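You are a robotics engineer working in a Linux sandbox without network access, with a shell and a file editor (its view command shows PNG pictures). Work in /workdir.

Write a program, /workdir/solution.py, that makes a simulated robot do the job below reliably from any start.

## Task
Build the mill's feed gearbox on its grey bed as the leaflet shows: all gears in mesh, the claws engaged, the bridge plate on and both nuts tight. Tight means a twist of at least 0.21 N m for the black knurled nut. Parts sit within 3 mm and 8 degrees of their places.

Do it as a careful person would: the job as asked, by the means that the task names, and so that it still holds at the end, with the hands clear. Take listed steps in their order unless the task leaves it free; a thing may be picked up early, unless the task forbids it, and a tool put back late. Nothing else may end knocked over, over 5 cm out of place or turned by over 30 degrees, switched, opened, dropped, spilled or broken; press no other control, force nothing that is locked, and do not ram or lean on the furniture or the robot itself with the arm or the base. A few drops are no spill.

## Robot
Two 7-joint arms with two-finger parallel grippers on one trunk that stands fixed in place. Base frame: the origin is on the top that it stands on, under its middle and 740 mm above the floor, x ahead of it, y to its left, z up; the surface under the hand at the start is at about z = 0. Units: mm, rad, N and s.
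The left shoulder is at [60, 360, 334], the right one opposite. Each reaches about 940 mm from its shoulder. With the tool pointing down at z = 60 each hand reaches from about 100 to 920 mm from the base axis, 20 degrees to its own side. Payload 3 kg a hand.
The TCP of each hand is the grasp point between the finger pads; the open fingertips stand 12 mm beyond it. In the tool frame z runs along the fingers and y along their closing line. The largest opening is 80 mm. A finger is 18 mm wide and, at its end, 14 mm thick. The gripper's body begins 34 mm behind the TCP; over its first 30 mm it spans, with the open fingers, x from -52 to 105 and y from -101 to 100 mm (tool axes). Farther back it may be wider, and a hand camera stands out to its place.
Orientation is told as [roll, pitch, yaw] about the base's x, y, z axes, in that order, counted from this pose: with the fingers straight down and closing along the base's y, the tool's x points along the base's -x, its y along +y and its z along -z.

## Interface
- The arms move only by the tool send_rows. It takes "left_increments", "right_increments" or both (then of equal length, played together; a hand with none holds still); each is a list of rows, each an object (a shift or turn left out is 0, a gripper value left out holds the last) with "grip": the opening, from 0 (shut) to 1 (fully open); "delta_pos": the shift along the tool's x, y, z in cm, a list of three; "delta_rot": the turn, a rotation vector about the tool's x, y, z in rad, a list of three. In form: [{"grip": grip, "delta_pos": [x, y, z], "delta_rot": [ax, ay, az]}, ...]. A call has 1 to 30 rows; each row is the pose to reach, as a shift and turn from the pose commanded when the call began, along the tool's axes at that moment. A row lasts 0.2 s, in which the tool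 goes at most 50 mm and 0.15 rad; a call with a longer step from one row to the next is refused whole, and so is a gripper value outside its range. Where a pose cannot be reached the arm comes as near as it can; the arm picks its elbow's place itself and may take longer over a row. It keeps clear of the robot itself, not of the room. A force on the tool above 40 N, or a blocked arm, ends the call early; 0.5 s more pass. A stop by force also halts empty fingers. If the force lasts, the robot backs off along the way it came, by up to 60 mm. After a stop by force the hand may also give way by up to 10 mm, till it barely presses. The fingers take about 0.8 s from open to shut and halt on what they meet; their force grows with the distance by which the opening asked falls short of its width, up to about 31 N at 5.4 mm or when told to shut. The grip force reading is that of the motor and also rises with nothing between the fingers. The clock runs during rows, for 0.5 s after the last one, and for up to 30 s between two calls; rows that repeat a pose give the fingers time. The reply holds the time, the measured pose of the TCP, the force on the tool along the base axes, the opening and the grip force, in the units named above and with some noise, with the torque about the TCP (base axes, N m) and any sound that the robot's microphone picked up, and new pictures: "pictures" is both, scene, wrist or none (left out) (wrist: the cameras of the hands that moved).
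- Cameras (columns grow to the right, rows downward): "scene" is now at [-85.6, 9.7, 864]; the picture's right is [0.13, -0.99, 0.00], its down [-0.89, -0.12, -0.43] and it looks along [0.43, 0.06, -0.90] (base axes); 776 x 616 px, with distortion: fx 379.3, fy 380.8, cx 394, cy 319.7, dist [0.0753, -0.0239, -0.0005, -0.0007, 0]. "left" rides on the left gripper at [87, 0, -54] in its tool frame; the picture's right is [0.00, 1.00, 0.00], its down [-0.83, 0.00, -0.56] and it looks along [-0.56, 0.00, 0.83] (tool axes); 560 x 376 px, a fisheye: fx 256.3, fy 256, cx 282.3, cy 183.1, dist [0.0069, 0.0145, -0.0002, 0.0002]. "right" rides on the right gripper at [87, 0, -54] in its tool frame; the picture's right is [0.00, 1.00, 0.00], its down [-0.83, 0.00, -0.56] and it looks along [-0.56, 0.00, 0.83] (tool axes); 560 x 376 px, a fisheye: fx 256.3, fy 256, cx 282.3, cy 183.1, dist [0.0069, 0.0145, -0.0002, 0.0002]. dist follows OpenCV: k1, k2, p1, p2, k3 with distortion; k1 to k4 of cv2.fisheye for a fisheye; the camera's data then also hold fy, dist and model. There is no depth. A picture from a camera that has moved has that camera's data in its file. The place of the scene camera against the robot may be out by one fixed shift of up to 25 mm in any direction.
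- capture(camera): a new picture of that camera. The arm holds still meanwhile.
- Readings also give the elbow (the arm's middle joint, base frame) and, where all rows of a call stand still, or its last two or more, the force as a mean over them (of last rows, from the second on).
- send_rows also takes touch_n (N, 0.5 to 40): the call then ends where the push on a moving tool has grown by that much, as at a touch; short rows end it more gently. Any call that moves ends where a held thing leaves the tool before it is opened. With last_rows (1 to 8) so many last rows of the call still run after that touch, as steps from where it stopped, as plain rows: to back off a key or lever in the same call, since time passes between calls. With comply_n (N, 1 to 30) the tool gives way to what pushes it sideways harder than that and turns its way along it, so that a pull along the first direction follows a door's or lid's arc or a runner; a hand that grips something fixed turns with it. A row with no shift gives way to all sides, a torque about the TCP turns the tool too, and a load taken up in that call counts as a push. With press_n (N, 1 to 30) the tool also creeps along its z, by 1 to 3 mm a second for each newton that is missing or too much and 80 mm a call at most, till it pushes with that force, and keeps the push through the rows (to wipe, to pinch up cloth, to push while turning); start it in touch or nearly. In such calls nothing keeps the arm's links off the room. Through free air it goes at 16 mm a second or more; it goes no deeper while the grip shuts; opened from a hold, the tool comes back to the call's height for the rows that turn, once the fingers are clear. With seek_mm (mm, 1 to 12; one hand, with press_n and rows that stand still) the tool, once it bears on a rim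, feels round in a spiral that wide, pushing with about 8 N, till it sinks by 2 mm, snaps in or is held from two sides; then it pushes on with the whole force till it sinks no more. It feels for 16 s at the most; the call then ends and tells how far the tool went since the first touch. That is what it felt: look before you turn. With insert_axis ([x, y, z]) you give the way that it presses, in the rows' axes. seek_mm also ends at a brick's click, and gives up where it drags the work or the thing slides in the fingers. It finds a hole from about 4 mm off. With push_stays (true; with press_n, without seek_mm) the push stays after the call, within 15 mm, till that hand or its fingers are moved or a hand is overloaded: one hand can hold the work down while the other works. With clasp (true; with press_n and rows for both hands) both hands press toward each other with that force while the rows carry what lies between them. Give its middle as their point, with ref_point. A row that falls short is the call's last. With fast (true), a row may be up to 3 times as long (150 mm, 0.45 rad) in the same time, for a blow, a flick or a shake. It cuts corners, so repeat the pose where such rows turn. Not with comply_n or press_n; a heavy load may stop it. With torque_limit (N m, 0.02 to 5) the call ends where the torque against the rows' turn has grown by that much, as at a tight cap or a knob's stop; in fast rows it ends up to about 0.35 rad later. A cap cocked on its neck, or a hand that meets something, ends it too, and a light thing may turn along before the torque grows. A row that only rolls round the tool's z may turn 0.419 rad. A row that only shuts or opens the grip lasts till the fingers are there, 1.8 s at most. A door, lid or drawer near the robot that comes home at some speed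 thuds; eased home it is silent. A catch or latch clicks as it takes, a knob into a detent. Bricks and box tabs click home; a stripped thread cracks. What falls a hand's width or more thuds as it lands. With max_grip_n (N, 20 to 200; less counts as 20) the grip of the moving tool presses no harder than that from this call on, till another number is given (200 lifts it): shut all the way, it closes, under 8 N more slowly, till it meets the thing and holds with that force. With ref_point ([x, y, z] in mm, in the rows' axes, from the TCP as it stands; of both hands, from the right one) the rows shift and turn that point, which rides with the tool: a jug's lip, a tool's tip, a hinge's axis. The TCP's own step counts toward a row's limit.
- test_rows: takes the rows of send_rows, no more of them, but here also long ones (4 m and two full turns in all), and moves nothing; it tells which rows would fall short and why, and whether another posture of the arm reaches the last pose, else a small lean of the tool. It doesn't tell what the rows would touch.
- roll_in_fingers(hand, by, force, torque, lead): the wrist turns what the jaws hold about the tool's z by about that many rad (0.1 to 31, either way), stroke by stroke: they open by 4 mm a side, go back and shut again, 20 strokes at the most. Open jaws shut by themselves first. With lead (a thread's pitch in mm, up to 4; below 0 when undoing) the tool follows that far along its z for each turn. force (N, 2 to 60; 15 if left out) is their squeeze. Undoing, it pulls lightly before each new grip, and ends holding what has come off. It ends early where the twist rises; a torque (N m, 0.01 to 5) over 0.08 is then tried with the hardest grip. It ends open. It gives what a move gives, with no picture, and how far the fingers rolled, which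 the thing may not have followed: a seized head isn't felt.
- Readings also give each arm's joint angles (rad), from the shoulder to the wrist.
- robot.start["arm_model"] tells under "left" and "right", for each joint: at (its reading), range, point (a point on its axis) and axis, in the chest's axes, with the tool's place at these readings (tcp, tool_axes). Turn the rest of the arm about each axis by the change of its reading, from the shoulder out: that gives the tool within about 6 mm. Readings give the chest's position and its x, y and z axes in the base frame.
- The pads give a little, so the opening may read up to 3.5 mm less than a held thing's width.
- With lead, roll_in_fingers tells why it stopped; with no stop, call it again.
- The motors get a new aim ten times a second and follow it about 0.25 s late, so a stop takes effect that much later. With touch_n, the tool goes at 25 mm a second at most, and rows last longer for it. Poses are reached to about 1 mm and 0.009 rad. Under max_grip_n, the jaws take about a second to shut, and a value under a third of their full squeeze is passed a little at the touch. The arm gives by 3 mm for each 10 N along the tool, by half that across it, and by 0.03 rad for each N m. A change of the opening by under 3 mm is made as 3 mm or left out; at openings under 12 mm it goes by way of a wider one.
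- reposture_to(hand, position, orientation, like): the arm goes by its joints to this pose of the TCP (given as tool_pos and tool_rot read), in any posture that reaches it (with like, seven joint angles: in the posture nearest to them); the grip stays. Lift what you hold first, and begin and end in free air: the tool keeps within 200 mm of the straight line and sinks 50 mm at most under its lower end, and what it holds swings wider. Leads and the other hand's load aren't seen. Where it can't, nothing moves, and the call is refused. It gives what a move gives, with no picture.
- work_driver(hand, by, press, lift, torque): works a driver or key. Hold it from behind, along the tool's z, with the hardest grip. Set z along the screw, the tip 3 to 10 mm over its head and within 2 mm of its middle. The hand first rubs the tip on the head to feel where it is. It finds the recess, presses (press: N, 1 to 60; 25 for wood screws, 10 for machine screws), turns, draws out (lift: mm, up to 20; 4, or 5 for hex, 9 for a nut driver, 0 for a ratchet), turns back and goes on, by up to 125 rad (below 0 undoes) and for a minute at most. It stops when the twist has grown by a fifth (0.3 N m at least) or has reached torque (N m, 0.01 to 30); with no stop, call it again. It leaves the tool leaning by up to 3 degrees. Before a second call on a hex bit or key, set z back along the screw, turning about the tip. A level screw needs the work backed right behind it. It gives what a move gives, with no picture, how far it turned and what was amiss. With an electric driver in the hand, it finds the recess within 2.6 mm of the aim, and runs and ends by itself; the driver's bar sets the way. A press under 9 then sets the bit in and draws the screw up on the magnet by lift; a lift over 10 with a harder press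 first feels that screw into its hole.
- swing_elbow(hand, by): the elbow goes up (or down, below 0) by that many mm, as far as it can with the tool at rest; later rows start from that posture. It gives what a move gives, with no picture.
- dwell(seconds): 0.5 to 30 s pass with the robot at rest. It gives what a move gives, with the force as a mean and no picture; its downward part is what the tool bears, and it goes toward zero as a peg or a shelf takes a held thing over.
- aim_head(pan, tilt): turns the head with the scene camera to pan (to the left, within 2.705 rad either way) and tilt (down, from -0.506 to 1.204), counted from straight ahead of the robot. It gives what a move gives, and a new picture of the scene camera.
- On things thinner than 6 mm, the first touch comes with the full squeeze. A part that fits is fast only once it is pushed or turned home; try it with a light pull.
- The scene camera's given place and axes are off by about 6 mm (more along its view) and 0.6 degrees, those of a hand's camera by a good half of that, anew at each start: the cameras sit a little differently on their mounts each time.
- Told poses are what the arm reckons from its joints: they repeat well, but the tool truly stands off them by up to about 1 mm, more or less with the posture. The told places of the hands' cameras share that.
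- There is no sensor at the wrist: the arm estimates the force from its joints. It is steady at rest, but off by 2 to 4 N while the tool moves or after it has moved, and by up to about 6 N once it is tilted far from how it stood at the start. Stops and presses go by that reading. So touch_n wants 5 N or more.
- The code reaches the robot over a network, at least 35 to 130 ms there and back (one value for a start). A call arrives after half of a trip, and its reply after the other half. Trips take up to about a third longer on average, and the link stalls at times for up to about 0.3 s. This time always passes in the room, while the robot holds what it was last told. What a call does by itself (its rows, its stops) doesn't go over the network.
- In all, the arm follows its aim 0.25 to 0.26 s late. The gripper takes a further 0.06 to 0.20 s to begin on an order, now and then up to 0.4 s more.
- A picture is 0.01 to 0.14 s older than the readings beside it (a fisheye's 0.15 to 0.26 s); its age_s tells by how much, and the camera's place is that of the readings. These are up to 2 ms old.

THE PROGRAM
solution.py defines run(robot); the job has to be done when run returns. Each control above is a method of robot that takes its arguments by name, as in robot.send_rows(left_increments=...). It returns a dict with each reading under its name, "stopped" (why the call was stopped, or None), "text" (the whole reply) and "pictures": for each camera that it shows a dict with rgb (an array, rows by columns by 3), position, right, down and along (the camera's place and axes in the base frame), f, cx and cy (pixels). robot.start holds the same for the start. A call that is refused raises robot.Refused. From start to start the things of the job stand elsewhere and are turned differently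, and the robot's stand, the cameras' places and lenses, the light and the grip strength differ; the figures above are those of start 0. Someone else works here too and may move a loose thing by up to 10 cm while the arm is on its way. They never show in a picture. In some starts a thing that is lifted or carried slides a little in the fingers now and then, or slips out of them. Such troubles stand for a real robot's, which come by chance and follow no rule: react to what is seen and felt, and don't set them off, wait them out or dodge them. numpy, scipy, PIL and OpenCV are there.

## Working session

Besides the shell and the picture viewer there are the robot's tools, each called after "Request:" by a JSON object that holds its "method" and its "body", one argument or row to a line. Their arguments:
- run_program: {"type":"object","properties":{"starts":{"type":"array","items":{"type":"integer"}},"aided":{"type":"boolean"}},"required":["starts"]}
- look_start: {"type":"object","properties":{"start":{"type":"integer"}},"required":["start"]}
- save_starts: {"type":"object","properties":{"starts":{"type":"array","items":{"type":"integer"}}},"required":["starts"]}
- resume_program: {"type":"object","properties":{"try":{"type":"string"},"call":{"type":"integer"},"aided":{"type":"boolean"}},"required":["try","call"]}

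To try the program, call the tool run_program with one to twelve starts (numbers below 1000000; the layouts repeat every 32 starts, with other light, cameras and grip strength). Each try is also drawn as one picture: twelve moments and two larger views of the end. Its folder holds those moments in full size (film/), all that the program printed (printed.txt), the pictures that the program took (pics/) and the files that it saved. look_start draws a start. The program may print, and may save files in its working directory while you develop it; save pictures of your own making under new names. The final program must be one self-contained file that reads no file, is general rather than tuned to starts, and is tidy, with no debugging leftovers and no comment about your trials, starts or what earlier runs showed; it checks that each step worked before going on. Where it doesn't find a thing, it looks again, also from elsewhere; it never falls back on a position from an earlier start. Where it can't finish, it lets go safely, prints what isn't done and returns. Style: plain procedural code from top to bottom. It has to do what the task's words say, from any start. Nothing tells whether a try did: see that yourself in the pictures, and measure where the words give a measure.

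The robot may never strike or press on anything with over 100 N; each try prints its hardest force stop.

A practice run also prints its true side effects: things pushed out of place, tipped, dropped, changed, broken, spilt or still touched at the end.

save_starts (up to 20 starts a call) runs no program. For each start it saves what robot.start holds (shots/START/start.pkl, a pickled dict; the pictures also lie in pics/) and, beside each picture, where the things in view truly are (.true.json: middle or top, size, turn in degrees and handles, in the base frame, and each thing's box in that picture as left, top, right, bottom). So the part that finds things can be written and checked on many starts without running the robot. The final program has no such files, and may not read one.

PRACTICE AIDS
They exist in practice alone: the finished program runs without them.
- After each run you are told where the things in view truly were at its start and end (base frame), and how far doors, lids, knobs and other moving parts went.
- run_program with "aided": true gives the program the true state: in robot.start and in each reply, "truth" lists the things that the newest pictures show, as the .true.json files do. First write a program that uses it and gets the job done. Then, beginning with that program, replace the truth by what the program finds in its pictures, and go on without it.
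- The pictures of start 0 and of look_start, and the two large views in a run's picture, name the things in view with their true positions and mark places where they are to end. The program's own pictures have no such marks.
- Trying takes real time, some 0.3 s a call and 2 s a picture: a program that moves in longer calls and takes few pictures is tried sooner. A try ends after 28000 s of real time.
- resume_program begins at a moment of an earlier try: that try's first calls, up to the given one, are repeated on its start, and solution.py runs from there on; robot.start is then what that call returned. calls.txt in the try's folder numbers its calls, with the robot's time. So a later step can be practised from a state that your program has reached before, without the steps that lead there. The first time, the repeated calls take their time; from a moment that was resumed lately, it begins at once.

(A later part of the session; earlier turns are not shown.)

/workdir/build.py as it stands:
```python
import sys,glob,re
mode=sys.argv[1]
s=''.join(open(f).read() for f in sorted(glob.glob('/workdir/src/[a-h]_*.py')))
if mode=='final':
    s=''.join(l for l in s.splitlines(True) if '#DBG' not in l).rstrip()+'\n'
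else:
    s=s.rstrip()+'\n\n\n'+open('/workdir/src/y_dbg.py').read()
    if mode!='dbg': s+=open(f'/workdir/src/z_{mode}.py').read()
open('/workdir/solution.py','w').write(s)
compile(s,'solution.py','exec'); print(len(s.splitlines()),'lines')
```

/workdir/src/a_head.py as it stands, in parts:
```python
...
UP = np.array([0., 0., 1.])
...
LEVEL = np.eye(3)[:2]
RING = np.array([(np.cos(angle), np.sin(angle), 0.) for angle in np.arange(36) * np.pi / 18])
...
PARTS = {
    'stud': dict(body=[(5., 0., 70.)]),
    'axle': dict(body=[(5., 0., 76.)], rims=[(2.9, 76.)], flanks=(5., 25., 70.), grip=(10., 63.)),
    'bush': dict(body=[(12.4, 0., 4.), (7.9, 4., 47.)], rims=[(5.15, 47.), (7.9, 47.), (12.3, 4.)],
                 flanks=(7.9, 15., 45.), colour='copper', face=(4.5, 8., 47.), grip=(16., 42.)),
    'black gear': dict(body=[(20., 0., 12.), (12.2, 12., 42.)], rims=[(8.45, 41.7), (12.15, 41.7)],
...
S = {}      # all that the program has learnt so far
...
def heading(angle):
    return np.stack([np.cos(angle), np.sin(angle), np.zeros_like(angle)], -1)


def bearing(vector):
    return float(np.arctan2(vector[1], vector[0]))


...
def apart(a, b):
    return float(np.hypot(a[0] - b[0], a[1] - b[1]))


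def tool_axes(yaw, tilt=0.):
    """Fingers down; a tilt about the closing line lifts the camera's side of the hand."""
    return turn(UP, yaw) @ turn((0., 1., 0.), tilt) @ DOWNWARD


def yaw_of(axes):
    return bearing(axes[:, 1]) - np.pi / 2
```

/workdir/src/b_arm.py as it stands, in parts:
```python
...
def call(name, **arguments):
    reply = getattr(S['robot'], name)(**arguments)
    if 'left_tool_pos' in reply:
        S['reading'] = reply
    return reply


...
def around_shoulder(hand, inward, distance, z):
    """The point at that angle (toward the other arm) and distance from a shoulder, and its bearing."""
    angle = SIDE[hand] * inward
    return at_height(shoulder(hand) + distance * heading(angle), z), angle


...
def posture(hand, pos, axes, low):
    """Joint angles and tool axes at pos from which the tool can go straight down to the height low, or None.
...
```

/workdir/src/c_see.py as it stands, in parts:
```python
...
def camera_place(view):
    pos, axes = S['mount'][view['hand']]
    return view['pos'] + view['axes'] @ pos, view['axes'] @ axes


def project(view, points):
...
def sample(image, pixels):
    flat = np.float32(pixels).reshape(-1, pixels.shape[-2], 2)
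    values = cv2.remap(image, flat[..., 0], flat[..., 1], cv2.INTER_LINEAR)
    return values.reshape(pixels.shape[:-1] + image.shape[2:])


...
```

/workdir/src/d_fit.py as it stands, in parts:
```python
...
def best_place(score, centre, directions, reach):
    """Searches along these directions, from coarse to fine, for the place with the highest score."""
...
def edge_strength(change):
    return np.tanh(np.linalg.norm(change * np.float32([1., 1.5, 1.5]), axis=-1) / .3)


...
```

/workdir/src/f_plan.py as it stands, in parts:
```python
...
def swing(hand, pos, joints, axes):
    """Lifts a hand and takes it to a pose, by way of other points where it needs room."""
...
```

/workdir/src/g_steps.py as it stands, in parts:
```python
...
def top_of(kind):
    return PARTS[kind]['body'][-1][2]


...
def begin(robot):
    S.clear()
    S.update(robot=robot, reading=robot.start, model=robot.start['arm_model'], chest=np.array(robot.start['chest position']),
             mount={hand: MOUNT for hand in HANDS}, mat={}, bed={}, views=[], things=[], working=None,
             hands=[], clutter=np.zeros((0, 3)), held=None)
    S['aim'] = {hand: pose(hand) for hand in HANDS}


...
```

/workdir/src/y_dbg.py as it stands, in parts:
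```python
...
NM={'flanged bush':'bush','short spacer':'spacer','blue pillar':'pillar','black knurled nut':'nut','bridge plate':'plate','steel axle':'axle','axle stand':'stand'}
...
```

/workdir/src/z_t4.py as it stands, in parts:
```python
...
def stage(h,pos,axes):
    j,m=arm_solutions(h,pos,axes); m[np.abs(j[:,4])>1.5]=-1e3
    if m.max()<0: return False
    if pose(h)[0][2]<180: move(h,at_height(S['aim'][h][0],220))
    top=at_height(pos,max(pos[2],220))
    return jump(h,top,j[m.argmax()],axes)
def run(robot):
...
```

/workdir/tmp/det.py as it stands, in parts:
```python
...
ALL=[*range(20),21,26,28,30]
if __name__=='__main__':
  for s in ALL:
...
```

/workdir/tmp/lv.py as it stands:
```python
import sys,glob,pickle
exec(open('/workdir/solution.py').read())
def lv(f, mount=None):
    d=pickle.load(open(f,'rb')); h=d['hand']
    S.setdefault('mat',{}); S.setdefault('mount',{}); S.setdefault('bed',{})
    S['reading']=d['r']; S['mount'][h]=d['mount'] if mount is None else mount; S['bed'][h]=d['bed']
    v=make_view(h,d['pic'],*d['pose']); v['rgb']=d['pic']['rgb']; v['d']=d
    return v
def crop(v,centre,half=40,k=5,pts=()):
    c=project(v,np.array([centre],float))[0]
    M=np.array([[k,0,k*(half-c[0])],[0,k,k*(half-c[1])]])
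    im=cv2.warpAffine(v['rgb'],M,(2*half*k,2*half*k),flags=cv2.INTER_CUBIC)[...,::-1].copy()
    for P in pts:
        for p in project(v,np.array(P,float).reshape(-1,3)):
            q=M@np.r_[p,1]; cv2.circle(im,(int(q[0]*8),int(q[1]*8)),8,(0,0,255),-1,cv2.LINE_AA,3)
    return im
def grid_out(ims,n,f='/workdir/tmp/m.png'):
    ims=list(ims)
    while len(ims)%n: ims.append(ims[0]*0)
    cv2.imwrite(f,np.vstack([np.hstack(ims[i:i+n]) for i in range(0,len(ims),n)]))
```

```bash
cd /workdir; cat runs/028_start33/log.txt
```

```text
[-0.48  0.   -0.88]
park (-1.4, 450.0) True [-1.353, -0.326, -0.044, 2.293, -0.014, 1.178, 0.012]
far tilt 0.0 yaw 1.57 20/30:202B 20/100:202O 20/195:237O 45/30:178B 45/100:180O 45/195:184O 70/30:209B 70/100:198B 70/195:151O 90/30:82!B 90/100:107!B 90/195:288B
far tilt 0.0 yaw -1.57 20/30:201B 20/100:204O 20/195:225O 45/30:169B 45/100:178O 45/195:183O 70/30:159B 70/100:159B 70/195:153O 90/30:82!B 90/100:156B 90/195:276B
far tilt 0.0 yaw 0.00 20/30:208B 20/100:196O 20/195:198O 45/30:168B 45/100:180O 45/195:197O 70/30:202B 70/100:202B 70/195:197O 90/30:82!B 90/100:204B 90/195:274B
far tilt 0.3 yaw 1.57 20/30:200!J 20/100:181!J 20/195:164!J 45/30:298J 45/100:291J 45/195:293J 70/30:271J 70/100:266J 70/195:162O 90/30:115!B 90/100:94!B 90/195:71!B
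far tilt 0.3 yaw 0.90 20/30:189O 20/100:136O 20/195:192O 45/30:191B 45/100:152O 45/195:193O 70/30:186B 70/100:150O 70/195:142O 90/30:112!B 90/100:101!B 90/195:68!B
far tilt 0.55 yaw 1.57 20/30:186B 20/100:186B 20/195:174O 45/30:150O 45/100:150B 45/195:180O 70/30:162B 70/100:124O 70/195:150O 90/30:129!B 90/100:107!B 90/195:94!B
far tilt 0.55 yaw 0.90 20/30:162O 20/100:143B 20/195:193O 45/30:163B 45/100:144O 45/195:184O 70/30:162B 70/100:126O 70/195:140O 90/30:107!B 90/100:82!B 90/195:120O
far tilt 0.75 yaw 1.57 20/30:178B 20/100:178B 20/195:165O 45/30:82!J 45/100:150B 45/195:165O 70/30:186!J 70/100:126!J 70/195:129O 90/30:245!J 90/100:190!J 90/195:89!J
far tilt 0.75 yaw 0.90 20/30:141B 20/100:156O 20/195:180O 45/30:142B 45/100:121O 45/195:165O 70/30:144B 70/100:128B 70/195:125O 90/30:106!B 90/100:75!B 90/195:105O
park (-1.4, 650.0) True [-1.323, 0.298, -0.091, 1.548, 0.026, 1.304, -0.016]
far tilt 0.0 yaw 1.57 20/30:202B 20/100:202O 20/195:232O 45/30:178B 45/100:171B 45/195:172O 70/30:209B 70/100:198B 70/195:135O 90/30:82!B 90/100:107!B 90/195:288B
far tilt 0.0 yaw -1.57 20/30:201B 20/100:201B 20/195:216O 45/30:169B 45/100:168O 45/195:171O 70/30:159B 70/100:159B 70/195:135O 90/30:82!B 90/100:156B 90/195:276B
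far tilt 0.0 yaw 0.00 20/30:208B 20/100:196B 20/195:195O 45/30:168B 45/100:168O 45/195:194O 70/30:202B 70/100:202B 70/195:185O 90/30:82!B 90/100:204B 90/195:274B
far tilt 0.3 yaw 1.57 20/30:200!J 20/100:181!J 20/195:164!J 45/30:298J 45/100:291J 45/195:293J 70/30:271J 70/100:266J 70/195:153O 90/30:115!B 90/100:94!B 90/195:71!B
far tilt 0.3 yaw 0.90 20/30:174B 20/100:139O 20/195:198O 45/30:191B 45/100:152O 45/195:181O 70/30:186B 70/100:150O 70/195:134O 90/30:112!B 90/100:101!B 90/195:68!B
far tilt 0.55 yaw 1.57 20/30:186B 20/100:186B 20/195:163O 45/30:149B 45/100:150B 45/195:171O 70/30:162B 70/100:135O 70/195:138O 90/30:129!B 90/100:107!B 90/195:94!B
far tilt 0.55 yaw 0.90 20/30:156B 20/100:144B 20/195:193O 45/30:163B 45/100:124O 45/195:172O 70/30:162B 70/100:126O 70/195:130O 90/30:107!B 90/100:82!B 90/195:120O
far tilt 0.75 yaw 1.57 20/30:178B 20/100:178B 20/195:166O 45/30:82!J 45/100:150B 45/195:153O 70/30:186!J 70/100:126!J 70/195:117O 90/30:245!J 90/100:190!J 90/195:89!J
far tilt 0.75 yaw 0.90 20/30:141B 20/100:145O 20/195:178O 45/30:142B 45/100:117B 45/195:153O 70/30:144B 70/100:128B 70/195:116O 90/30:106!B 90/100:75!B 90/195:105O
park (-2.6, 600.0) True [-2.491, 0.129, -0.117, 1.782, 0.014, 1.23, -0.01]
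far tilt 0.0 yaw 1.57 20/30:202B 20/100:202B 20/195:165O 45/30:178B 45/100:171B 45/195:166O 70/30:209B 70/100:198B 70/195:178O 90/30:82!B 90/100:107!B 90/195:288B
far tilt 0.0 yaw -1.57 20/30:201O 20/100:201O 20/195:165O 45/30:169B 45/100:178O 45/195:165O 70/30:159B 70/100:159B 70/195:163O 90/30:82!B 90/100:174O 90/195:276B
far tilt 0.0 yaw 0.00 20/30:208B 20/100:196B 20/195:160O 45/30:168B 45/100:166B 45/195:156O 70/30:202B 70/100:202B 70/195:176O 90/30:82!B 90/100:204O 90/195:274B
far tilt 0.3 yaw 1.57 20/30:200!J 20/100:181!J 20/195:164!J 45/30:298J 45/100:291J 45/195:293J 70/30:271J 70/100:266J 70/195:154O 90/30:115!B 90/100:94!B 90/195:71!B
far tilt 0.3 yaw 0.90 20/30:174O 20/100:144O 20/195:141O 45/30:191B 45/100:167O 45/195:153O 70/30:186B 70/100:171O 70/195:189O 90/30:112!B 90/100:101!B 90/195:68!B
far tilt 0.55 yaw 1.57 20/30:186O 20/100:186O 20/195:160O 45/30:149B 45/100:150O 45/195:130O 70/30:162B 70/100:150O 70/195:144O 90/30:129!B 90/100:107!B 90/195:94!B
far tilt 0.55 yaw 0.90 20/30:156B 20/100:138B 20/195:129O 45/30:163B 45/100:136O 45/195:133O 70/30:162B 70/100:147O 70/195:163O 90/30:107!B 90/100:82!B 90/195:190O
far tilt 0.75 yaw 1.57 20/30:178B 20/100:178B 20/195:150O 45/30:82!J 45/100:150B 45/195:124O 70/30:186!J 70/100:126!J 70/195:129O 90/30:245!J 90/100:190!J 90/195:89!J
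far tilt 0.75 yaw 0.90 20/30:141B 20/100:139B 20/195:109O 45/30:142B 45/100:117O 45/195:111O 70/30:144B 70/100:128O 70/195:138O 90/30:106!B 90/100:75!B 90/195:168O
near -20 0.3 0 30:184B 100:193joint 2,  195:180B
near -20 0.3 -0.5 30:178joint 4 a 100:202joint 4 a 195:191B
near -20 0.55 0 30:164joint 4 a 100:136joint 4 a 195:157B
near -20 0.55 -0.5 30:157B 100:145joint 4 a 195:142B
near -20 0.75 0 30:136B 100:109B 195:124joint 4 a
near -20 0.75 -0.5 30:137B 100:135B 195:123B
near -20 0.95 0 30:116B 100:109B 195:90joint 4 a
near -20 0.95 -0.5 30:122B 100:126B 195:101B
near 20 0.3 0 30:188B 100:199B 195:178B
near 20 0.3 -0.5 30:180joint 4 a 100:202joint 4 a 195:191B
near 20 0.55 0 30:164joint 4 a 100:144B 195:146B
near 20 0.55 -0.5 30:160B 100:156B 195:142B
near 20 0.75 0 30:142B 100:112B 195:124joint 4 a
near 20 0.75 -0.5 30:142B 100:135B 195:123B
near 20 0.95 0 30:120B 100:112B 195:90joint 4 a
near 20 0.95 -0.5 30:129B 100:133B 195:101B
near 50 0.3 0 30:189B 100:193joint 2,  195:180B
near 50 0.3 -0.5 30:180joint 4 a 100:202joint 4 a 195:191B
near 50 0.55 0 30:164joint 4 a 100:134joint 2,  195:146B
near 50 0.55 -0.5 30:166joint 4 a 100:145joint 4 a 195:142B
near 50 0.75 0 30:142B 100:112B 195:123B
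near 50 0.75 -0.5 30:143B 100:136B 195:109B
near 50 0.95 0 30:120B 100:112B 195:90joint 4 a
near 50 0.95 -0.5 30:132B 100:136B 195:95B
near 70 0.3 0 30:189B 100:193joint 2,  195:180B
near 70 0.3 -0.5 30:178joint 4 a 100:202joint 4 a 195:191B
near 70 0.55 0 30:161B 100:134joint 2,  195:146B
near 70 0.55 -0.5 30:167joint 4 a 100:145joint 4 a 195:142B
near 70 0.75 0 30:142B 100:112B 195:123B
near 70 0.75 -0.5 30:142B 100:136B 195:109B
near 70 0.95 0 30:120B 100:112B 195:98B
near 70 0.95 -0.5 30:132B 100:137B 195:95B
near 90 0.3 0 30:187B 100:193joint 2,  195:179B
near 90 0.3 -0.5 30:191joint 1,  100:202joint 4 a 195:191B
near 90 0.55 0 30:161B 100:134joint 2,  195:146B
near 90 0.55 -0.5 30:79!B 100:144joint 4 a 195:157B
near 90 0.75 0 30:140B 100:112B 195:123B
near 90 0.75 -0.5 30:89!B 100:145joint 4 a 195:135joint 4 a
near 90 0.95 0 30:93!B 100:82!B 195:70!B
near 90 0.95 -0.5 30:96!B 100:65!B 195:98joint 4 a
```

```bash
cd /workdir; python3 - <<'E'
exec(open('tmp/lv.py').read())
ims=[]
for f in sorted(glob.glob('runs/0*/v*_low_brass.pkl'))[:4]+sorted(glob.glob('runs/019*/v*_high_brass.pkl'))[:1]+sorted(glob.glob('runs/019*/v*_held_brass.pkl'))[:1]:
    v=lv(f); t=[t for t in v['d']['truth'] if t['name']=='brass gear'][0]
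    c=np.array([*t['centre'][:2],t['foot_top_z'][0]])
    print(f,t['centre'],t['foot_top_z'],v['d']['pose'][0])
    ims.append(crop(v,c+12*UP,60,3,[c+r*RING[::2]+z*UP for r,z in PARTS['brass gear']['rims']]))
grid_out(ims,3)
E
```

```text
runs/019_start33/v067_low_brass.pkl [110.0, -229.0, 12.0] [0.0, 24.0] [ 115.6 -224.1   69.2]
runs/019_start33/v069_low_brass.pkl [110.0, -229.0, 12.0] [0.0, 24.0] [ 109.9 -229.3   69.1]
runs/019_start33/v072_low_brass.pkl [110.0, -207.0, 12.0] [0.0, 24.0] [ 111.1 -206.9   68.7]
runs/019_start33/v066_high_brass.pkl [110.0, -229.0, 12.0] [0.0, 24.0] [ 116.4 -224.2  194.8]
runs/019_start33/v073_held_brass.pkl [267.0, -51.0, 176.0] [164.0, 188.0] [267.1 -42.2 194.7]
```

View /workdir/tmp/m.png

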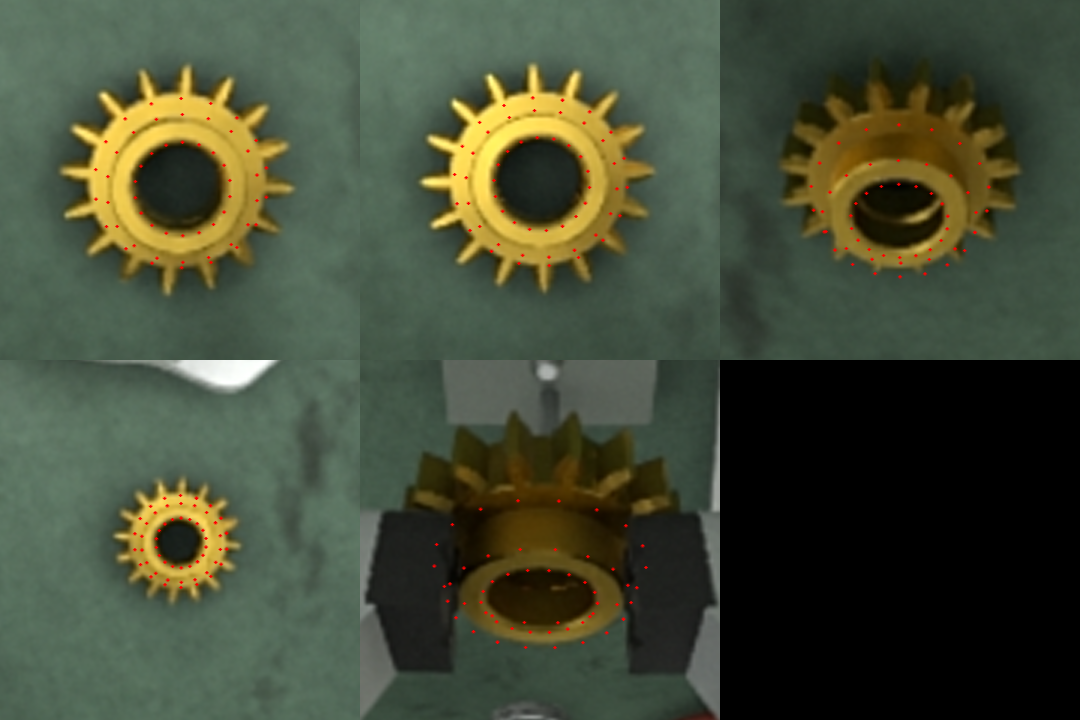

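```bash
cd /workdir
python3 - <<'E'
s=open('src/z_t4.py').read().split('def run')[0]
s+='''def run(robot):
    begin(robot); f=open('log.txt','w')
    def P(*a): print(*a,file=f,flush=True)
    spot,yaw=around_shoulder('right',-1.4,500.,380.); swing('right',spot,*posture('right',spot,tool_axes(yaw),380.))
    for tilt,yaws in ((0.,(0,np.pi/2,np.pi,-np.pi/2)),(.3,(np.pi,-2.4,2.4)),(.55,(np.pi,-2.4,2.4)),(.8,(np.pi,-2.4,2.4))):
      for yaw in yaws:
        ax=tool_axes(yaw,tilt) if tilt==0 else [a for a in (tool_axes(yaw,tilt),tool_axes(yaw+np.pi,tilt)) if a[0,2]<0][0]
        if not stage('left',np.array([290.,60,220]),ax): P('no stage',tilt,yaw); continue
        out=[]
        for ang in (-50,-20,10,40,65):
          for z in (30.,150.):
            a=np.radians(ang); start,sa=S['aim']['left']
            p1=220*heading(a*.7)+z*UP; p2=220*heading(a)+z*UP; p3=20*heading(a)+z*UP
            if ang>30: p1=np.array([260.,60,z]); p2=np.array([200,160*np.sin(a),z]) ; p3=np.array([0,160*np.sin(a),z])
            rows=[dict(delta_pos=(sa.T@(p-start)/10).tolist()) for p in (p1,p2,p3)]
            t=call('test_rows',left_increments=rows)['text']
            m=re.search(r'row (\\d): (.*?); short by ([\\d.]+) mm',t)
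            if not m: out.append('ok'); continue
            k=int(m.group(1)); e=p3+(p2-p3)/np.linalg.norm(p2-p3)*float(m.group(3))
            out.append((f"({e[0]:.0f},{e[1]:.0f})" if k==3 else '!')+('O' if 'other arm' in m.group(2) else 'B' if 'body' in m.group(2) else 'J'))
        P('tilt',tilt,'yaw %.2f'%yaw_of(ax),'z',ax[:2,2],'q',np.array(S['reading']['left_joint angles'])[[2,4,6]],*out)
'''
open('src/z_t4.py','w').write(s)
E
python3 build.py t4
```

```text
1079 lines
```

Request:
{"method": "resume_program", "body": {
  "try": "028_start33",
  "call": 1
}}

```text
start 33: the program ran to its end; ended at 48 s after 144 calls; force stops 0; side effects: none; picture: runs/029_start33/film.png
truly, at the start (base frame, mm): steel axle middle [168.0, 245.0, 44.0], turned -91.0 degrees; flanged bush middle [425.0, 330.0, 24.0], turned -86.0 degrees; steel axle middle [168.0, 205.0, 44.0], turned -91.0 degrees; flanged bush middle [184.0, -18.0, 24.0], turned 21.0 degrees; steel axle middle [167.0, 165.0, 44.0], turned -91.0 degrees; flanged bush middle [359.0, 268.0, 24.0], turned -124.0 degrees; black gear middle [455.0, 34.0, 21.0], turned -45.0 degrees; steel gear middle [404.0, -373.0, 12.0], turned 1.0 degrees; brass gear middle [110.0, -229.0, 12.0], turned -170.0 degrees; short spacer middle [220.0, -228.0, 12.0], turned -126.0 degrees; cream gear middle [473.0, -262.0, 9.0], turned -100.0 degrees; blue pillar middle [434.0, -51.0, 24.0], turned 43.0 degrees; blue pillar middle [253.0, 154.0, 24.0], turned 173.0 degrees; bridge plate middle [354.0, -166.0, 5.0], turned -85.0 degrees; black knurled nut middle [179.0, 65.0, 9.0], turned 70.0 degrees; black knurled nut middle [453.0, 154.0, 9.0], turned -61.0 degrees
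truly, at the end (base frame, mm): steel axle middle [168.0, 245.0, 44.0], turned -91.0 degrees; flanged bush middle [425.0, 330.0, 24.0], turned -86.0 degrees; steel axle middle [168.0, 205.0, 44.0], turned -91.0 degrees; flanged bush middle [184.0, -18.0, 24.0], turned 21.0 degrees; steel axle middle [167.0, 165.0, 44.0], turned -91.0 degrees; flanged bush middle [359.0, 268.0, 24.0], turned -124.0 degrees; black gear middle [455.0, 34.0, 21.0], turned -45.0 degrees; steel gear middle [404.0, -373.0, 12.0], turned 1.0 degrees; brass gear middle [110.0, -229.0, 12.0], turned -170.0 degrees; short spacer middle [220.0, -228.0, 12.0], turned -126.0 degrees; cream gear middle [473.0, -262.0, 9.0], turned -100.0 degrees; blue pillar middle [434.0, -51.0, 24.0], turned 43.0 degrees; blue pillar middle [253.0, 154.0, 24.0], turned 173.0 degrees; bridge plate middle [354.0, -166.0, 5.0], turned -85.0 degrees; black knurled nut middle [179.0, 65.0, 9.0], turned 70.0 degrees; black knurled nut middle [453.0, 154.0, 9.0], turned -61.0 degrees
```

```bash
cd /workdir; cat runs/029_start33/log.txt
```

```text
tilt 0.0 yaw 0.00 z [0. 0.] q [0.06 0.03 0.9 ] (64,-77)B (77,-92)B (117,-43)B (94,-34)B (136,24)B (102,18)B (71,103)J (15,103)B ok (199,145)J
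tilt 0.0 yaw 1.57 z [0. 0.] q [-0.99 -0.64 -3.32] (109,-130)B (98,-117)B (121,-44)B (89,-32)B (133,23)B (98,17)B (179,103)B (159,103)B !B !B
tilt 0.0 yaw -3.14 z [0. 0.] q [-0.06 -0.03 -2.2 ] (66,-79)B (77,-92)B (84,-30)B (51,-18)B (87,15)B (50,9)B (54,103)B (16,103)B ok (199,145)J
tilt 0.0 yaw -1.57 z [0. 0.] q [ 0.16  0.08 -0.71] (54,-64)B (76,-90)B (120,-44)B (95,-35)B (133,23)B (98,17)B ok ok ok !J
tilt 0.3 yaw -0.00 z [-0.3  0. ] q [-0.61  0.09  0.8 ] (61,-73)B (27,-32)B (85,-31)B (68,-25)B (97,17)B (71,13)B (40,103)B ok ok (134,145)J
tilt 0.3 yaw 0.74 z [-0.22 -0.2 ] q [-0.47  0.2   1.42] (86,-103)B (71,-84)B (100,-36)B (52,-19)B (75,13)B ok ok (156,103)J ok !J
tilt 0.3 yaw -0.74 z [-0.22  0.2 ] q [-0.41 -0.02  0.18] !B (52,-62)B (93,-34)B (37,-13)B (107,19)B (59,10)B (88,103)B (46,103)B ok ok
tilt 0.55 yaw -0.00 z [-0.52  0.  ] q [-0.77  0.3   0.61] (62,-74)B (27,-32)B (68,-25)B (44,-16)B (72,13)B (44,8)B (35,103)B ok ok (77,145)J
tilt 0.55 yaw 0.74 z [-0.39 -0.35] q [-0.21  0.66  1.  ] (86,-103)B (58,-69)B (99,-36)B (55,-20)B (77,14)B ok ok (169,103)J (105,145)B (196,145)J
tilt 0.55 yaw -0.74 z [-0.39  0.35] q [0.07 0.07 0.1 ] !B (34,-41)B (64,-23)B (26,-10)B (97,17)B (43,8)B (85,103)B (47,103)B ok ok
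tilt 0.8 yaw -0.00 z [-0.72  0.  ] q [1.08 0.42 0.5 ] (64,-77)B (16,-19)B (67,-24)B ok (60,11)B ok (38,103)B ok ok (35,145)J
tilt 0.8 yaw 0.74 z [-0.53 -0.48] q [-0.46  0.82  0.8 ] (92,-110)B (44,-53)B (101,-37)B (55,-20)B (80,14)B ok ok (152,103)J (115,145)B (178,145)J
tilt 0.8 yaw -0.74 z [-0.53  0.48] q [0.07 0.08 0.09] !B (16,-19)B (69,-25)B ok (99,18)B (44,8)B (93,103)B (47,103)B (64,145)B ok
```

```bash
cd /workdir
cp -r src src_v1
cat > tmp/edge.py <<'E'
exec(open('/workdir/tmp/lv.py').read())
M={
 'axle':dict(body=[(5.,0.,74.),(3.,74.,76.)],bore=0),
 'bush':dict(body=[(12.3,0.,4.),(8.,4.,47.)],bore=5.2),
 'black gear':dict(body=[(14.4,0.,12.),(12.,12.,42.)],bore=8.3),
 'steel gear':dict(body=[(31.9,0.,12.),(13.7,12.,18.)],bore=8.3),
 'spacer':dict(body=[(12.,0.,23.)],bore=8.3),
 'brass gear':dict(body=[(12.,0.,5.),(16.9,5.,17.),(12.,17.,24.)],bore=8.3),
 'cream gear':dict(body=[(29.4,0.,12.),(13.5,12.,19.)],bore=8.3),
 'pillar':dict(body=[(10.,0.,48.)],bore=4.3),
 'nut':dict(body=[(14.6,0.,17.)],bore=4.5),
}
def edges(part,eye):
    """eye in part frame. returns points,tangents,label"""
    P=[];T=[];Lb=[]
    tang=np.cross(UP,RING)
    rims=[(r,z) for r,b,t in part['body'] for z in (b,t)]
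    if part['bore']: rims+=[(part['bore'],0.),(part['bore'],part['body'][-1][2])]
    for i,(r,z) in enumerate(rims):
        P.append(r*RING+z*UP);T.append(tang);Lb+= [i]*36
    for j,(r,b,t) in enumerate(part['body']):
        n=int((t-b)/2.5)
        for s in (-1,1):
            side=heading(bearing(eye)+s*np.arccos(min(r/np.hypot(*eye[:2]),1)))
            P.append(r*side+np.linspace(b,t,n+2)[1:-1,None]*UP);T.append(np.tile(UP,(n,1)));Lb+=[100+j]*n
    P=np.vstack(P);T=np.vstack(T);Lb=np.array(Lb)
    ray=eye-P; ray/=np.linalg.norm(ray,axis=1,keepdims=True)
    Q=P[:,None]+ray[:,None]*np.arange(1.,60.,1.5)[:,None]
    rad=np.hypot(Q[...,0],Q[...,1]); hid=np.zeros(len(P),bool)
    for r,b,t in part['body']:
        hid|=((rad<r-.2)&(Q[...,2]>b+.2)&(Q[...,2]<t-.2)).any(1)
    return P[~hid],T[~hid],Lb[~hid]
def escore(view,part,places,each=False):
    mid=places.mean(0); P,T,Lb=edges(part,camera_place(view)[0]-mid)
    d=project(view,mid+P+.5*T)-project(view,mid+P); n=d[:,::-1]*(1,-1)/(np.linalg.norm(d,axis=1,keepdims=True)+1e-9)
    px=project(view,places[:,None]+P)
    ch=(sample(view['colours'],px+n)-sample(view['colours'],px-n))*(sample(view['open'],px)>.99)[...,None]
    e=edge_strength(ch)
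    return (e,Lb) if each else e.mean(1)
SH={'axle':'axle','bush':'bush','black':'black gear','steel':'steel gear','space':'spacer','brass':'brass gear','cream':'cream gear','pilla':'pillar','nut':'nut'}
def pairs(kind):
    out=[]
    k=[a for a,b in SH.items() if b==kind][0]
    for f in sorted(glob.glob(f'/workdir/runs/0*/v*_low_{k}.pkl')):
        n=int(f.split('/')[-1][1:4]); g=glob.glob(f.rsplit('/',1)[0]+f'/v{n-1:03d}_high*')
        if not g: continue
        lo=lv(f); hi=lv(g[0]); m=lo['d']['mount']
        T=[t for t in lo['d']['truth'] or [] if NM.get(t['name'],t['name'])==kind and apart(t['centre'],lo['pos'])<20]
        if T: out.append((f,lo,hi,np.array([*T[0]['centre'][:2],T[0]['foot_top_z'][0]])))
    return out
def use(v): S['mount'][v['hand']]=v['d']['mount']
if __name__=='__main__' and len(sys.argv)>1:
  ims=[]
  for kind in M:
    pr=pairs(kind); seen=set()
    for f,lo,hi,c in pr:
        if tuple(c) in seen: continue
        seen.add(tuple(c)); use(lo)
        p,s=best_place(lambda P:escore(lo,M[kind],P),c,LEVEL,4.)
        q,s2=best_place(lambda P:escore(hi,M[kind],P),c,LEVEL,4.)
        e,Lb=escore(lo,M[kind],p[None],True)
        print(kind,f[14:25],'lo',(p-c)@lo['axes'][:,:2],'%.2f'%s,'hi-lo',(q-p)@lo['axes'][:,:2],'%.2f'%s2,{int(l):round(float(e[0,Lb==l].mean()),1) for l in set(Lb)})
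        if len(seen)==1: ims.append(crop(lo,p+top_of(kind)/2*UP,90,2,[p+edges(M[kind],camera_place(lo)[0]-p)[0]]))
        if len(seen)==4: break
  grid_out(ims,3)
E
python3 tmp/edge.py x
```

```text
axle 012_start32 lo [-0.4 -0.5] 0.69 hi-lo [ 0.4 -0.1] 0.72 {0: 0.2, 1: 0.7, 2: 0.9, 3: 0.9, 100: 0.6}
axle 014_start32 lo [-0.1   0.03] 0.66 hi-lo [ 0.24 -0.27] 0.71 {0: 0.2, 1: 0.6, 2: 0.8, 3: 0.9, 100: 0.6}
axle 014_start32 lo [-0.8 -0.3] 0.54 hi-lo [ 0.5 -0.2] 0.62 {0: 0.1, 1: 0.4, 2: 0.7, 3: 0.9, 100: 0.5}
axle 017_start32 lo [-1.17 -0.1 ] 0.67 hi-lo [0.15 0.17] 0.71 {0: 0.2, 1: 0.6, 2: 0.8, 3: 0.9, 100: 0.7}
bush 012_start32 lo [-0.1 -0.1] 0.87 hi-lo [-0.2  0.4] 0.89 {0: 1.0, 1: 0.9, 2: 0.6, 3: 0.9, 100: 1.0, 5: 1.0, 101: 0.8}
bush 012_start32 lo [ 0.44 -0.09] 0.90 hi-lo [-0.22  0.04] 0.93 {0: 1.0, 1: 0.9, 2: 0.6, 3: 0.9, 100: 1.0, 5: 1.0, 101: 0.9}
bush 017_start32 lo [ 0.06 -0.31] 0.95 hi-lo [-0.08  0.53] 0.94 {0: 1.0, 1: 0.9, 2: 0.8, 3: 0.9, 100: 1.0, 5: 1.0, 101: 0.9}
bush 019_start33 lo [0.28 0.57] 0.93 hi-lo [-0.07 -0.21] 0.94 {0: 1.0, 1: 0.9, 2: 0.8, 3: 0.9, 100: 1.0, 5: 1.0, 101: 0.9}
black gear 017_start32 lo [ 1.01 -0.34] 0.67 hi-lo [-0.25 -0.37] 0.64 {0: 0.6, 1: 0.6, 2: 0.5, 3: 0.7, 100: 0.6, 5: 1.0, 101: 0.5}
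black gear 019_start33 lo [1.39 0.  ] 0.61 hi-lo [ 0.01 -0.22] 0.61 {0: 0.5, 1: 0.4, 2: 0.3, 3: 0.7, 100: 0.5, 5: 0.9, 101: 0.5}
black gear 019_start44 lo [0.82 0.02] 0.66 hi-lo [-0.06  0.61] 0.69 {0: 0.5, 1: 0.5, 2: 0.4, 3: 0.7, 100: 0.5, 5: 1.0, 101: 0.6}
black gear 019_start44 lo [ 0.45 -0.78] 0.64 hi-lo [-0.21  0.57] 0.67 {0: 0.4, 1: 0.5, 2: 0.4, 3: 0.7, 100: 0.5, 5: 1.0, 101: 0.6}
steel gear 017_start32 lo [ 1.02 -0.07] 0.52 hi-lo [-0.87  0.23] 0.61 {0: 0.4, 1: 0.6, 2: 0.1, 3: 0.4, 100: 0.4, 5: 0.8, 101: 0.2}
steel gear 019_start33 lo [1.2  0.35] 0.56 hi-lo [-0.92  0.21] 0.65 {0: 0.4, 1: 0.7, 2: 0.2, 3: 0.4, 100: 0.6, 5: 0.8, 101: 0.3}
spacer 017_start32 lo [0.8 0.6] 0.72 hi-lo [-0.7 -0.2] 0.87 {0: 0.3, 1: 0.8, 3: 1.0, 100: 0.6}
spacer 019_start33 lo [1.39 0.59] 0.77 hi-lo [-0.36 -0.2 ] 0.88 {0: 0.4, 1: 0.8, 3: 1.0, 100: 0.6}
brass gear 019_start33 lo [-0.03 -0.67] 0.78 hi-lo [-0.23  0.06] 0.78 {2: 0.8, 3: 0.8, 4: 0.6, 5: 0.6, 101: 0.9, 7: 1.0, 102: 0.6}
brass gear 019_start33 lo [ 1.96 -0.21] 0.84 hi-lo [-0.4   0.11] 0.82 {2: 0.8, 3: 0.8, 4: 0.9, 5: 0.8, 101: 0.7, 7: 1.0, 102: 0.7}
cream gear 019_start33 lo [ 1.66 -0.09] 0.60 hi-lo [-0.41  0.11] 0.66 {0: 0.4, 1: 0.6, 2: 0.3, 3: 0.4, 100: 0.6, 5: 0.9, 101: 0.6}
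pillar 019_start33 lo [0.93 0.19] 0.78 hi-lo [-0.41  0.11] 0.82 {0: 0.8, 1: 0.7, 3: 0.9, 100: 0.7}
pillar 019_start33 lo [0.78 0.35] 0.79 hi-lo [0.07 0.21] 0.78 {0: 0.7, 1: 0.8, 3: 1.0, 100: 0.7}
nut 022_start33 lo [0.81 0.  ] 0.73 hi-lo [-0.88 -0.27] 0.77 {0: 0.3, 1: 0.7, 3: 1.0, 100: 0.8}
nut 025_start33 lo [ 0.61 -0.35] 0.70 hi-lo [-0.97  0.33] 0.76 {0: 0.3, 1: 0.6, 3: 1.0, 100: 0.7}
```

View /workdir/tmp/m.png

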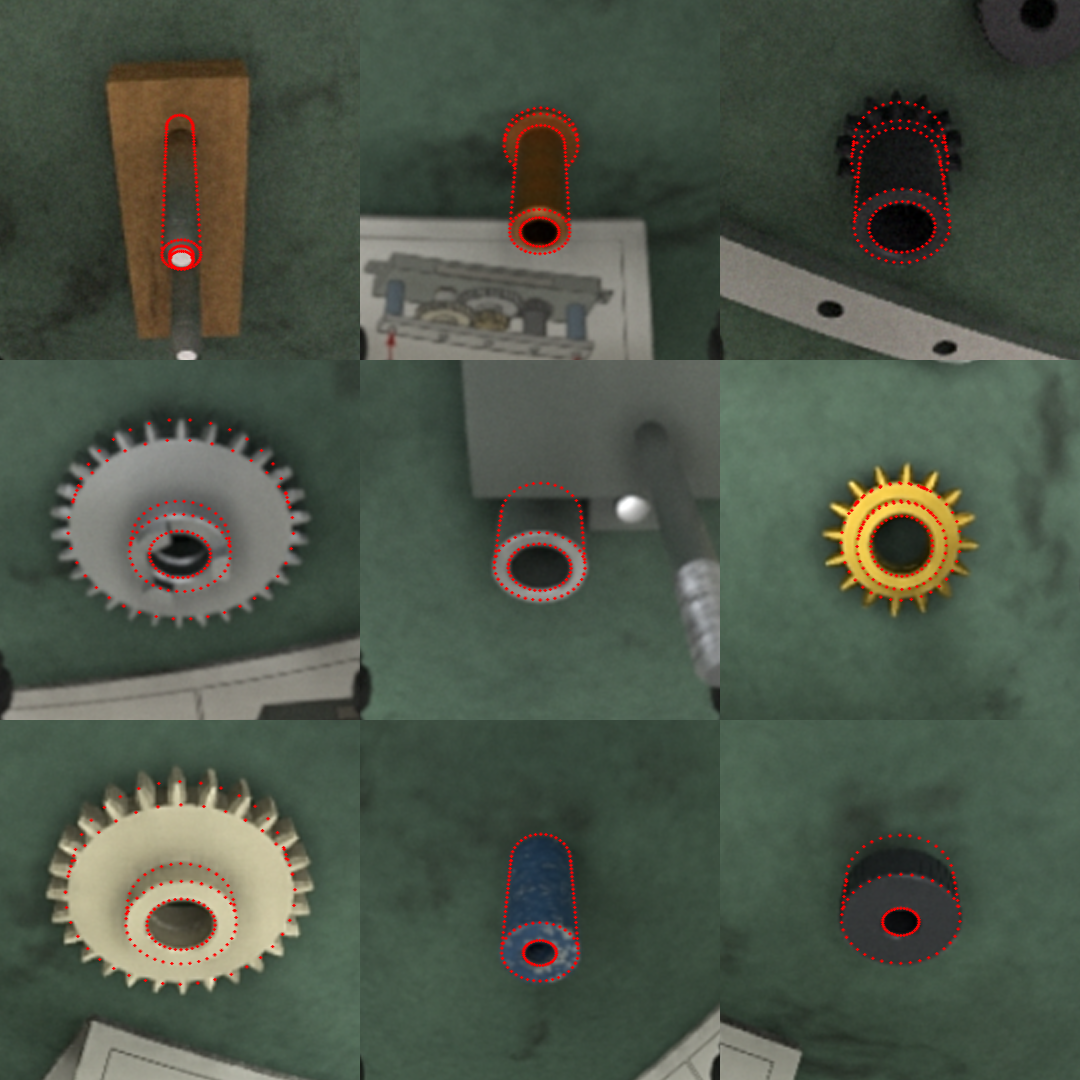

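```bash
cd /workdir; python3 - <<'E'
exec(open('tmp/lv.py').read())
ims=[]
for pat,name,dz,half in (('017_start32/v*_held_steel','steel gear',0,120),('019_start33/v*_held_steel','steel gear',0,120),('019_start33/v*_low_steel','steel gear',4,45),('022_start33/v009*','black knurled nut',0,90),('019_start33/v032*','steel axle',0,120),('027_start33/v008*','black knurled nut',0,90)):
    v=lv(sorted(glob.glob('runs/'+pat+'.pkl'))[0]); t=min([t for t in v['d']['truth'] if t['name']==name],key=lambda t:np.linalg.norm(t['centre']-v['pos']))
    ims.append(crop(v,np.array(t['centre'])+dz*UP,half,180//half if 180%half==0 else 1.5) if 180%half==0 else cv2.resize(crop(v,np.array(t['centre']),half,3),(360,360)))
ims=[np.uint8(255*(i/255.)**.6) for i in ims]
grid_out(ims,3)
E
```

```text
(no output)
```

View /workdir/tmp/m.png

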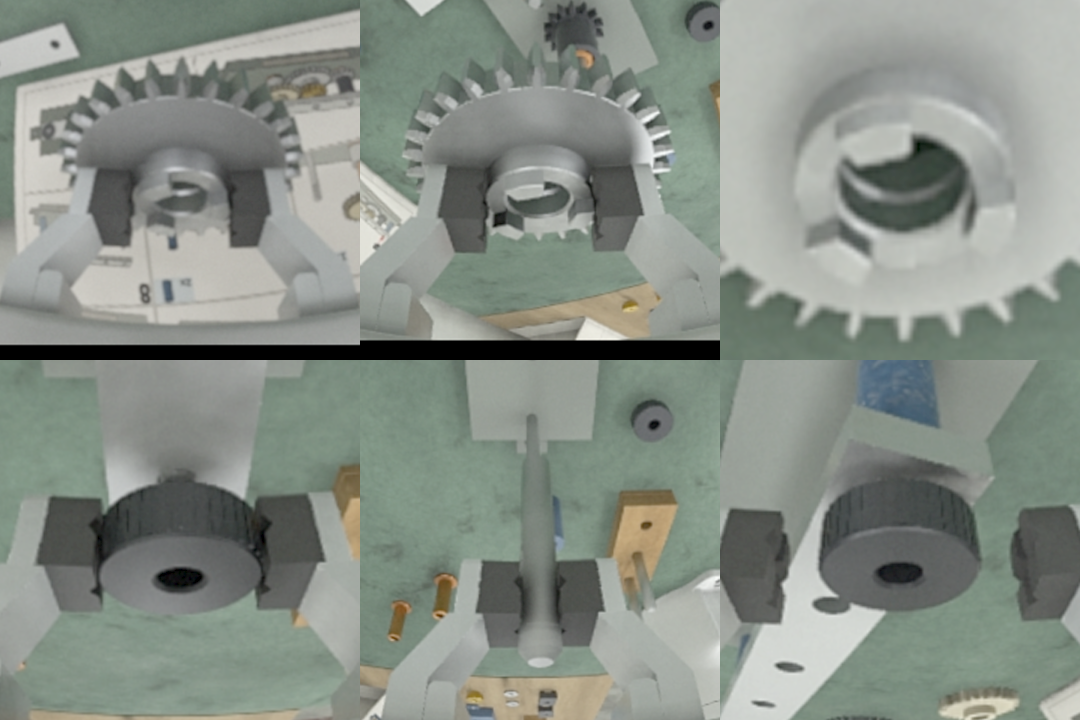

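```bash
cd /workdir; cat > tmp/cal.py <<'E'
import sys; sys.argv=sys.argv[:1]
exec(open('/workdir/tmp/edge.py').read())
M['nut']['body']=[(9.,0.,5.),(14.6,5.,17.)]
M['axle']['body']=[(3.,0.,3.),(5.,3.,72.),(3.,72.,76.)]
for kind in M:
    seen={}; 
    for f,lo,hi,c in pairs(kind): seen.setdefault(tuple(c),(lo,hi,c))
    data=list(seen.values())[:4]
    part=M[kind]; b=part['body']
    x=np.array([r for r,_,_ in b]+[t for _,_,t in b]+[part['bore']]); n=len(b)
    def mk(x): return dict(body=[(x[i],x[n+i-1] if i else 0.,x[n+i]) for i in range(n)],bore=x[-1])
    P=[c for _,_,c in data]
    g=np.array([(a,b_,0) for a in (-.3,0,.3) for b_ in (-.3,0,.3)])
    def tot(x,upd=False):
        t=0
        for i,(lo,hi,c) in enumerate(data):
            use(lo); pl=P[i]+g; s=escore(lo,mk(x),pl)+escore(hi,mk(x),pl); t+=s.max()
            if upd: P[i]=pl[s.argmax()]
        return t/len(data)/2
    for _ in range(6): tot(x,True)
    for it in range(6):
        for i in range(len(x)):
            if x[i]==0: continue
            c=[x+d*np.eye(len(x))[i] for d in (0,-.15,.15,-.4,.4)]
            x=c[int(np.argmax([tot(y) for y in c]))]; tot(x,True)
    print(kind,len(data),x,'%.2f'%tot(x),'bias',np.mean([(p-c)@lo['axes'][:,:2] for p,(lo,_,c) in zip(P,data)],0))
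E
time python3 tmp/cal.py
```

```text
axle 4 [ 2.45  4.45  3.3   3.3  73.6  73.85  0.  ] 0.73 bias [-1.75 -0.14]
bush 4 [12.55  7.85  5.05 45.95  4.4 ] 0.93 bias [-0.14  0.07]
black gear 4 [14.65 12.4  10.8  42.    8.05] 0.67 bias [ 0.56 -0.24]
steel gear 2 [31.75 13.55 10.9  17.45  7.9 ] 0.59 bias [0.61 0.03]
spacer 2 [12.7  21.8   7.75] 0.85 bias [-0.23  0.63]
brass gear 2 [12.   17.15 11.7   6.6  16.7  24.15  7.9 ] 0.82 bias [ 0.99 -0.4 ]
cream gear 1 [29.3  13.65 11.45 18.85  8.05] 0.63 bias [1.34 0.08]
pillar 2 [10.4 46.9  3.6] 0.81 bias [-0.07  0.34]
nut 2 [ 9.   15.3   5.95 15.8   4.1 ] 0.81 bias [-0.41 -0.26]
real	0m8.062s
user	0m8.077s
sys	0m0.128s
```

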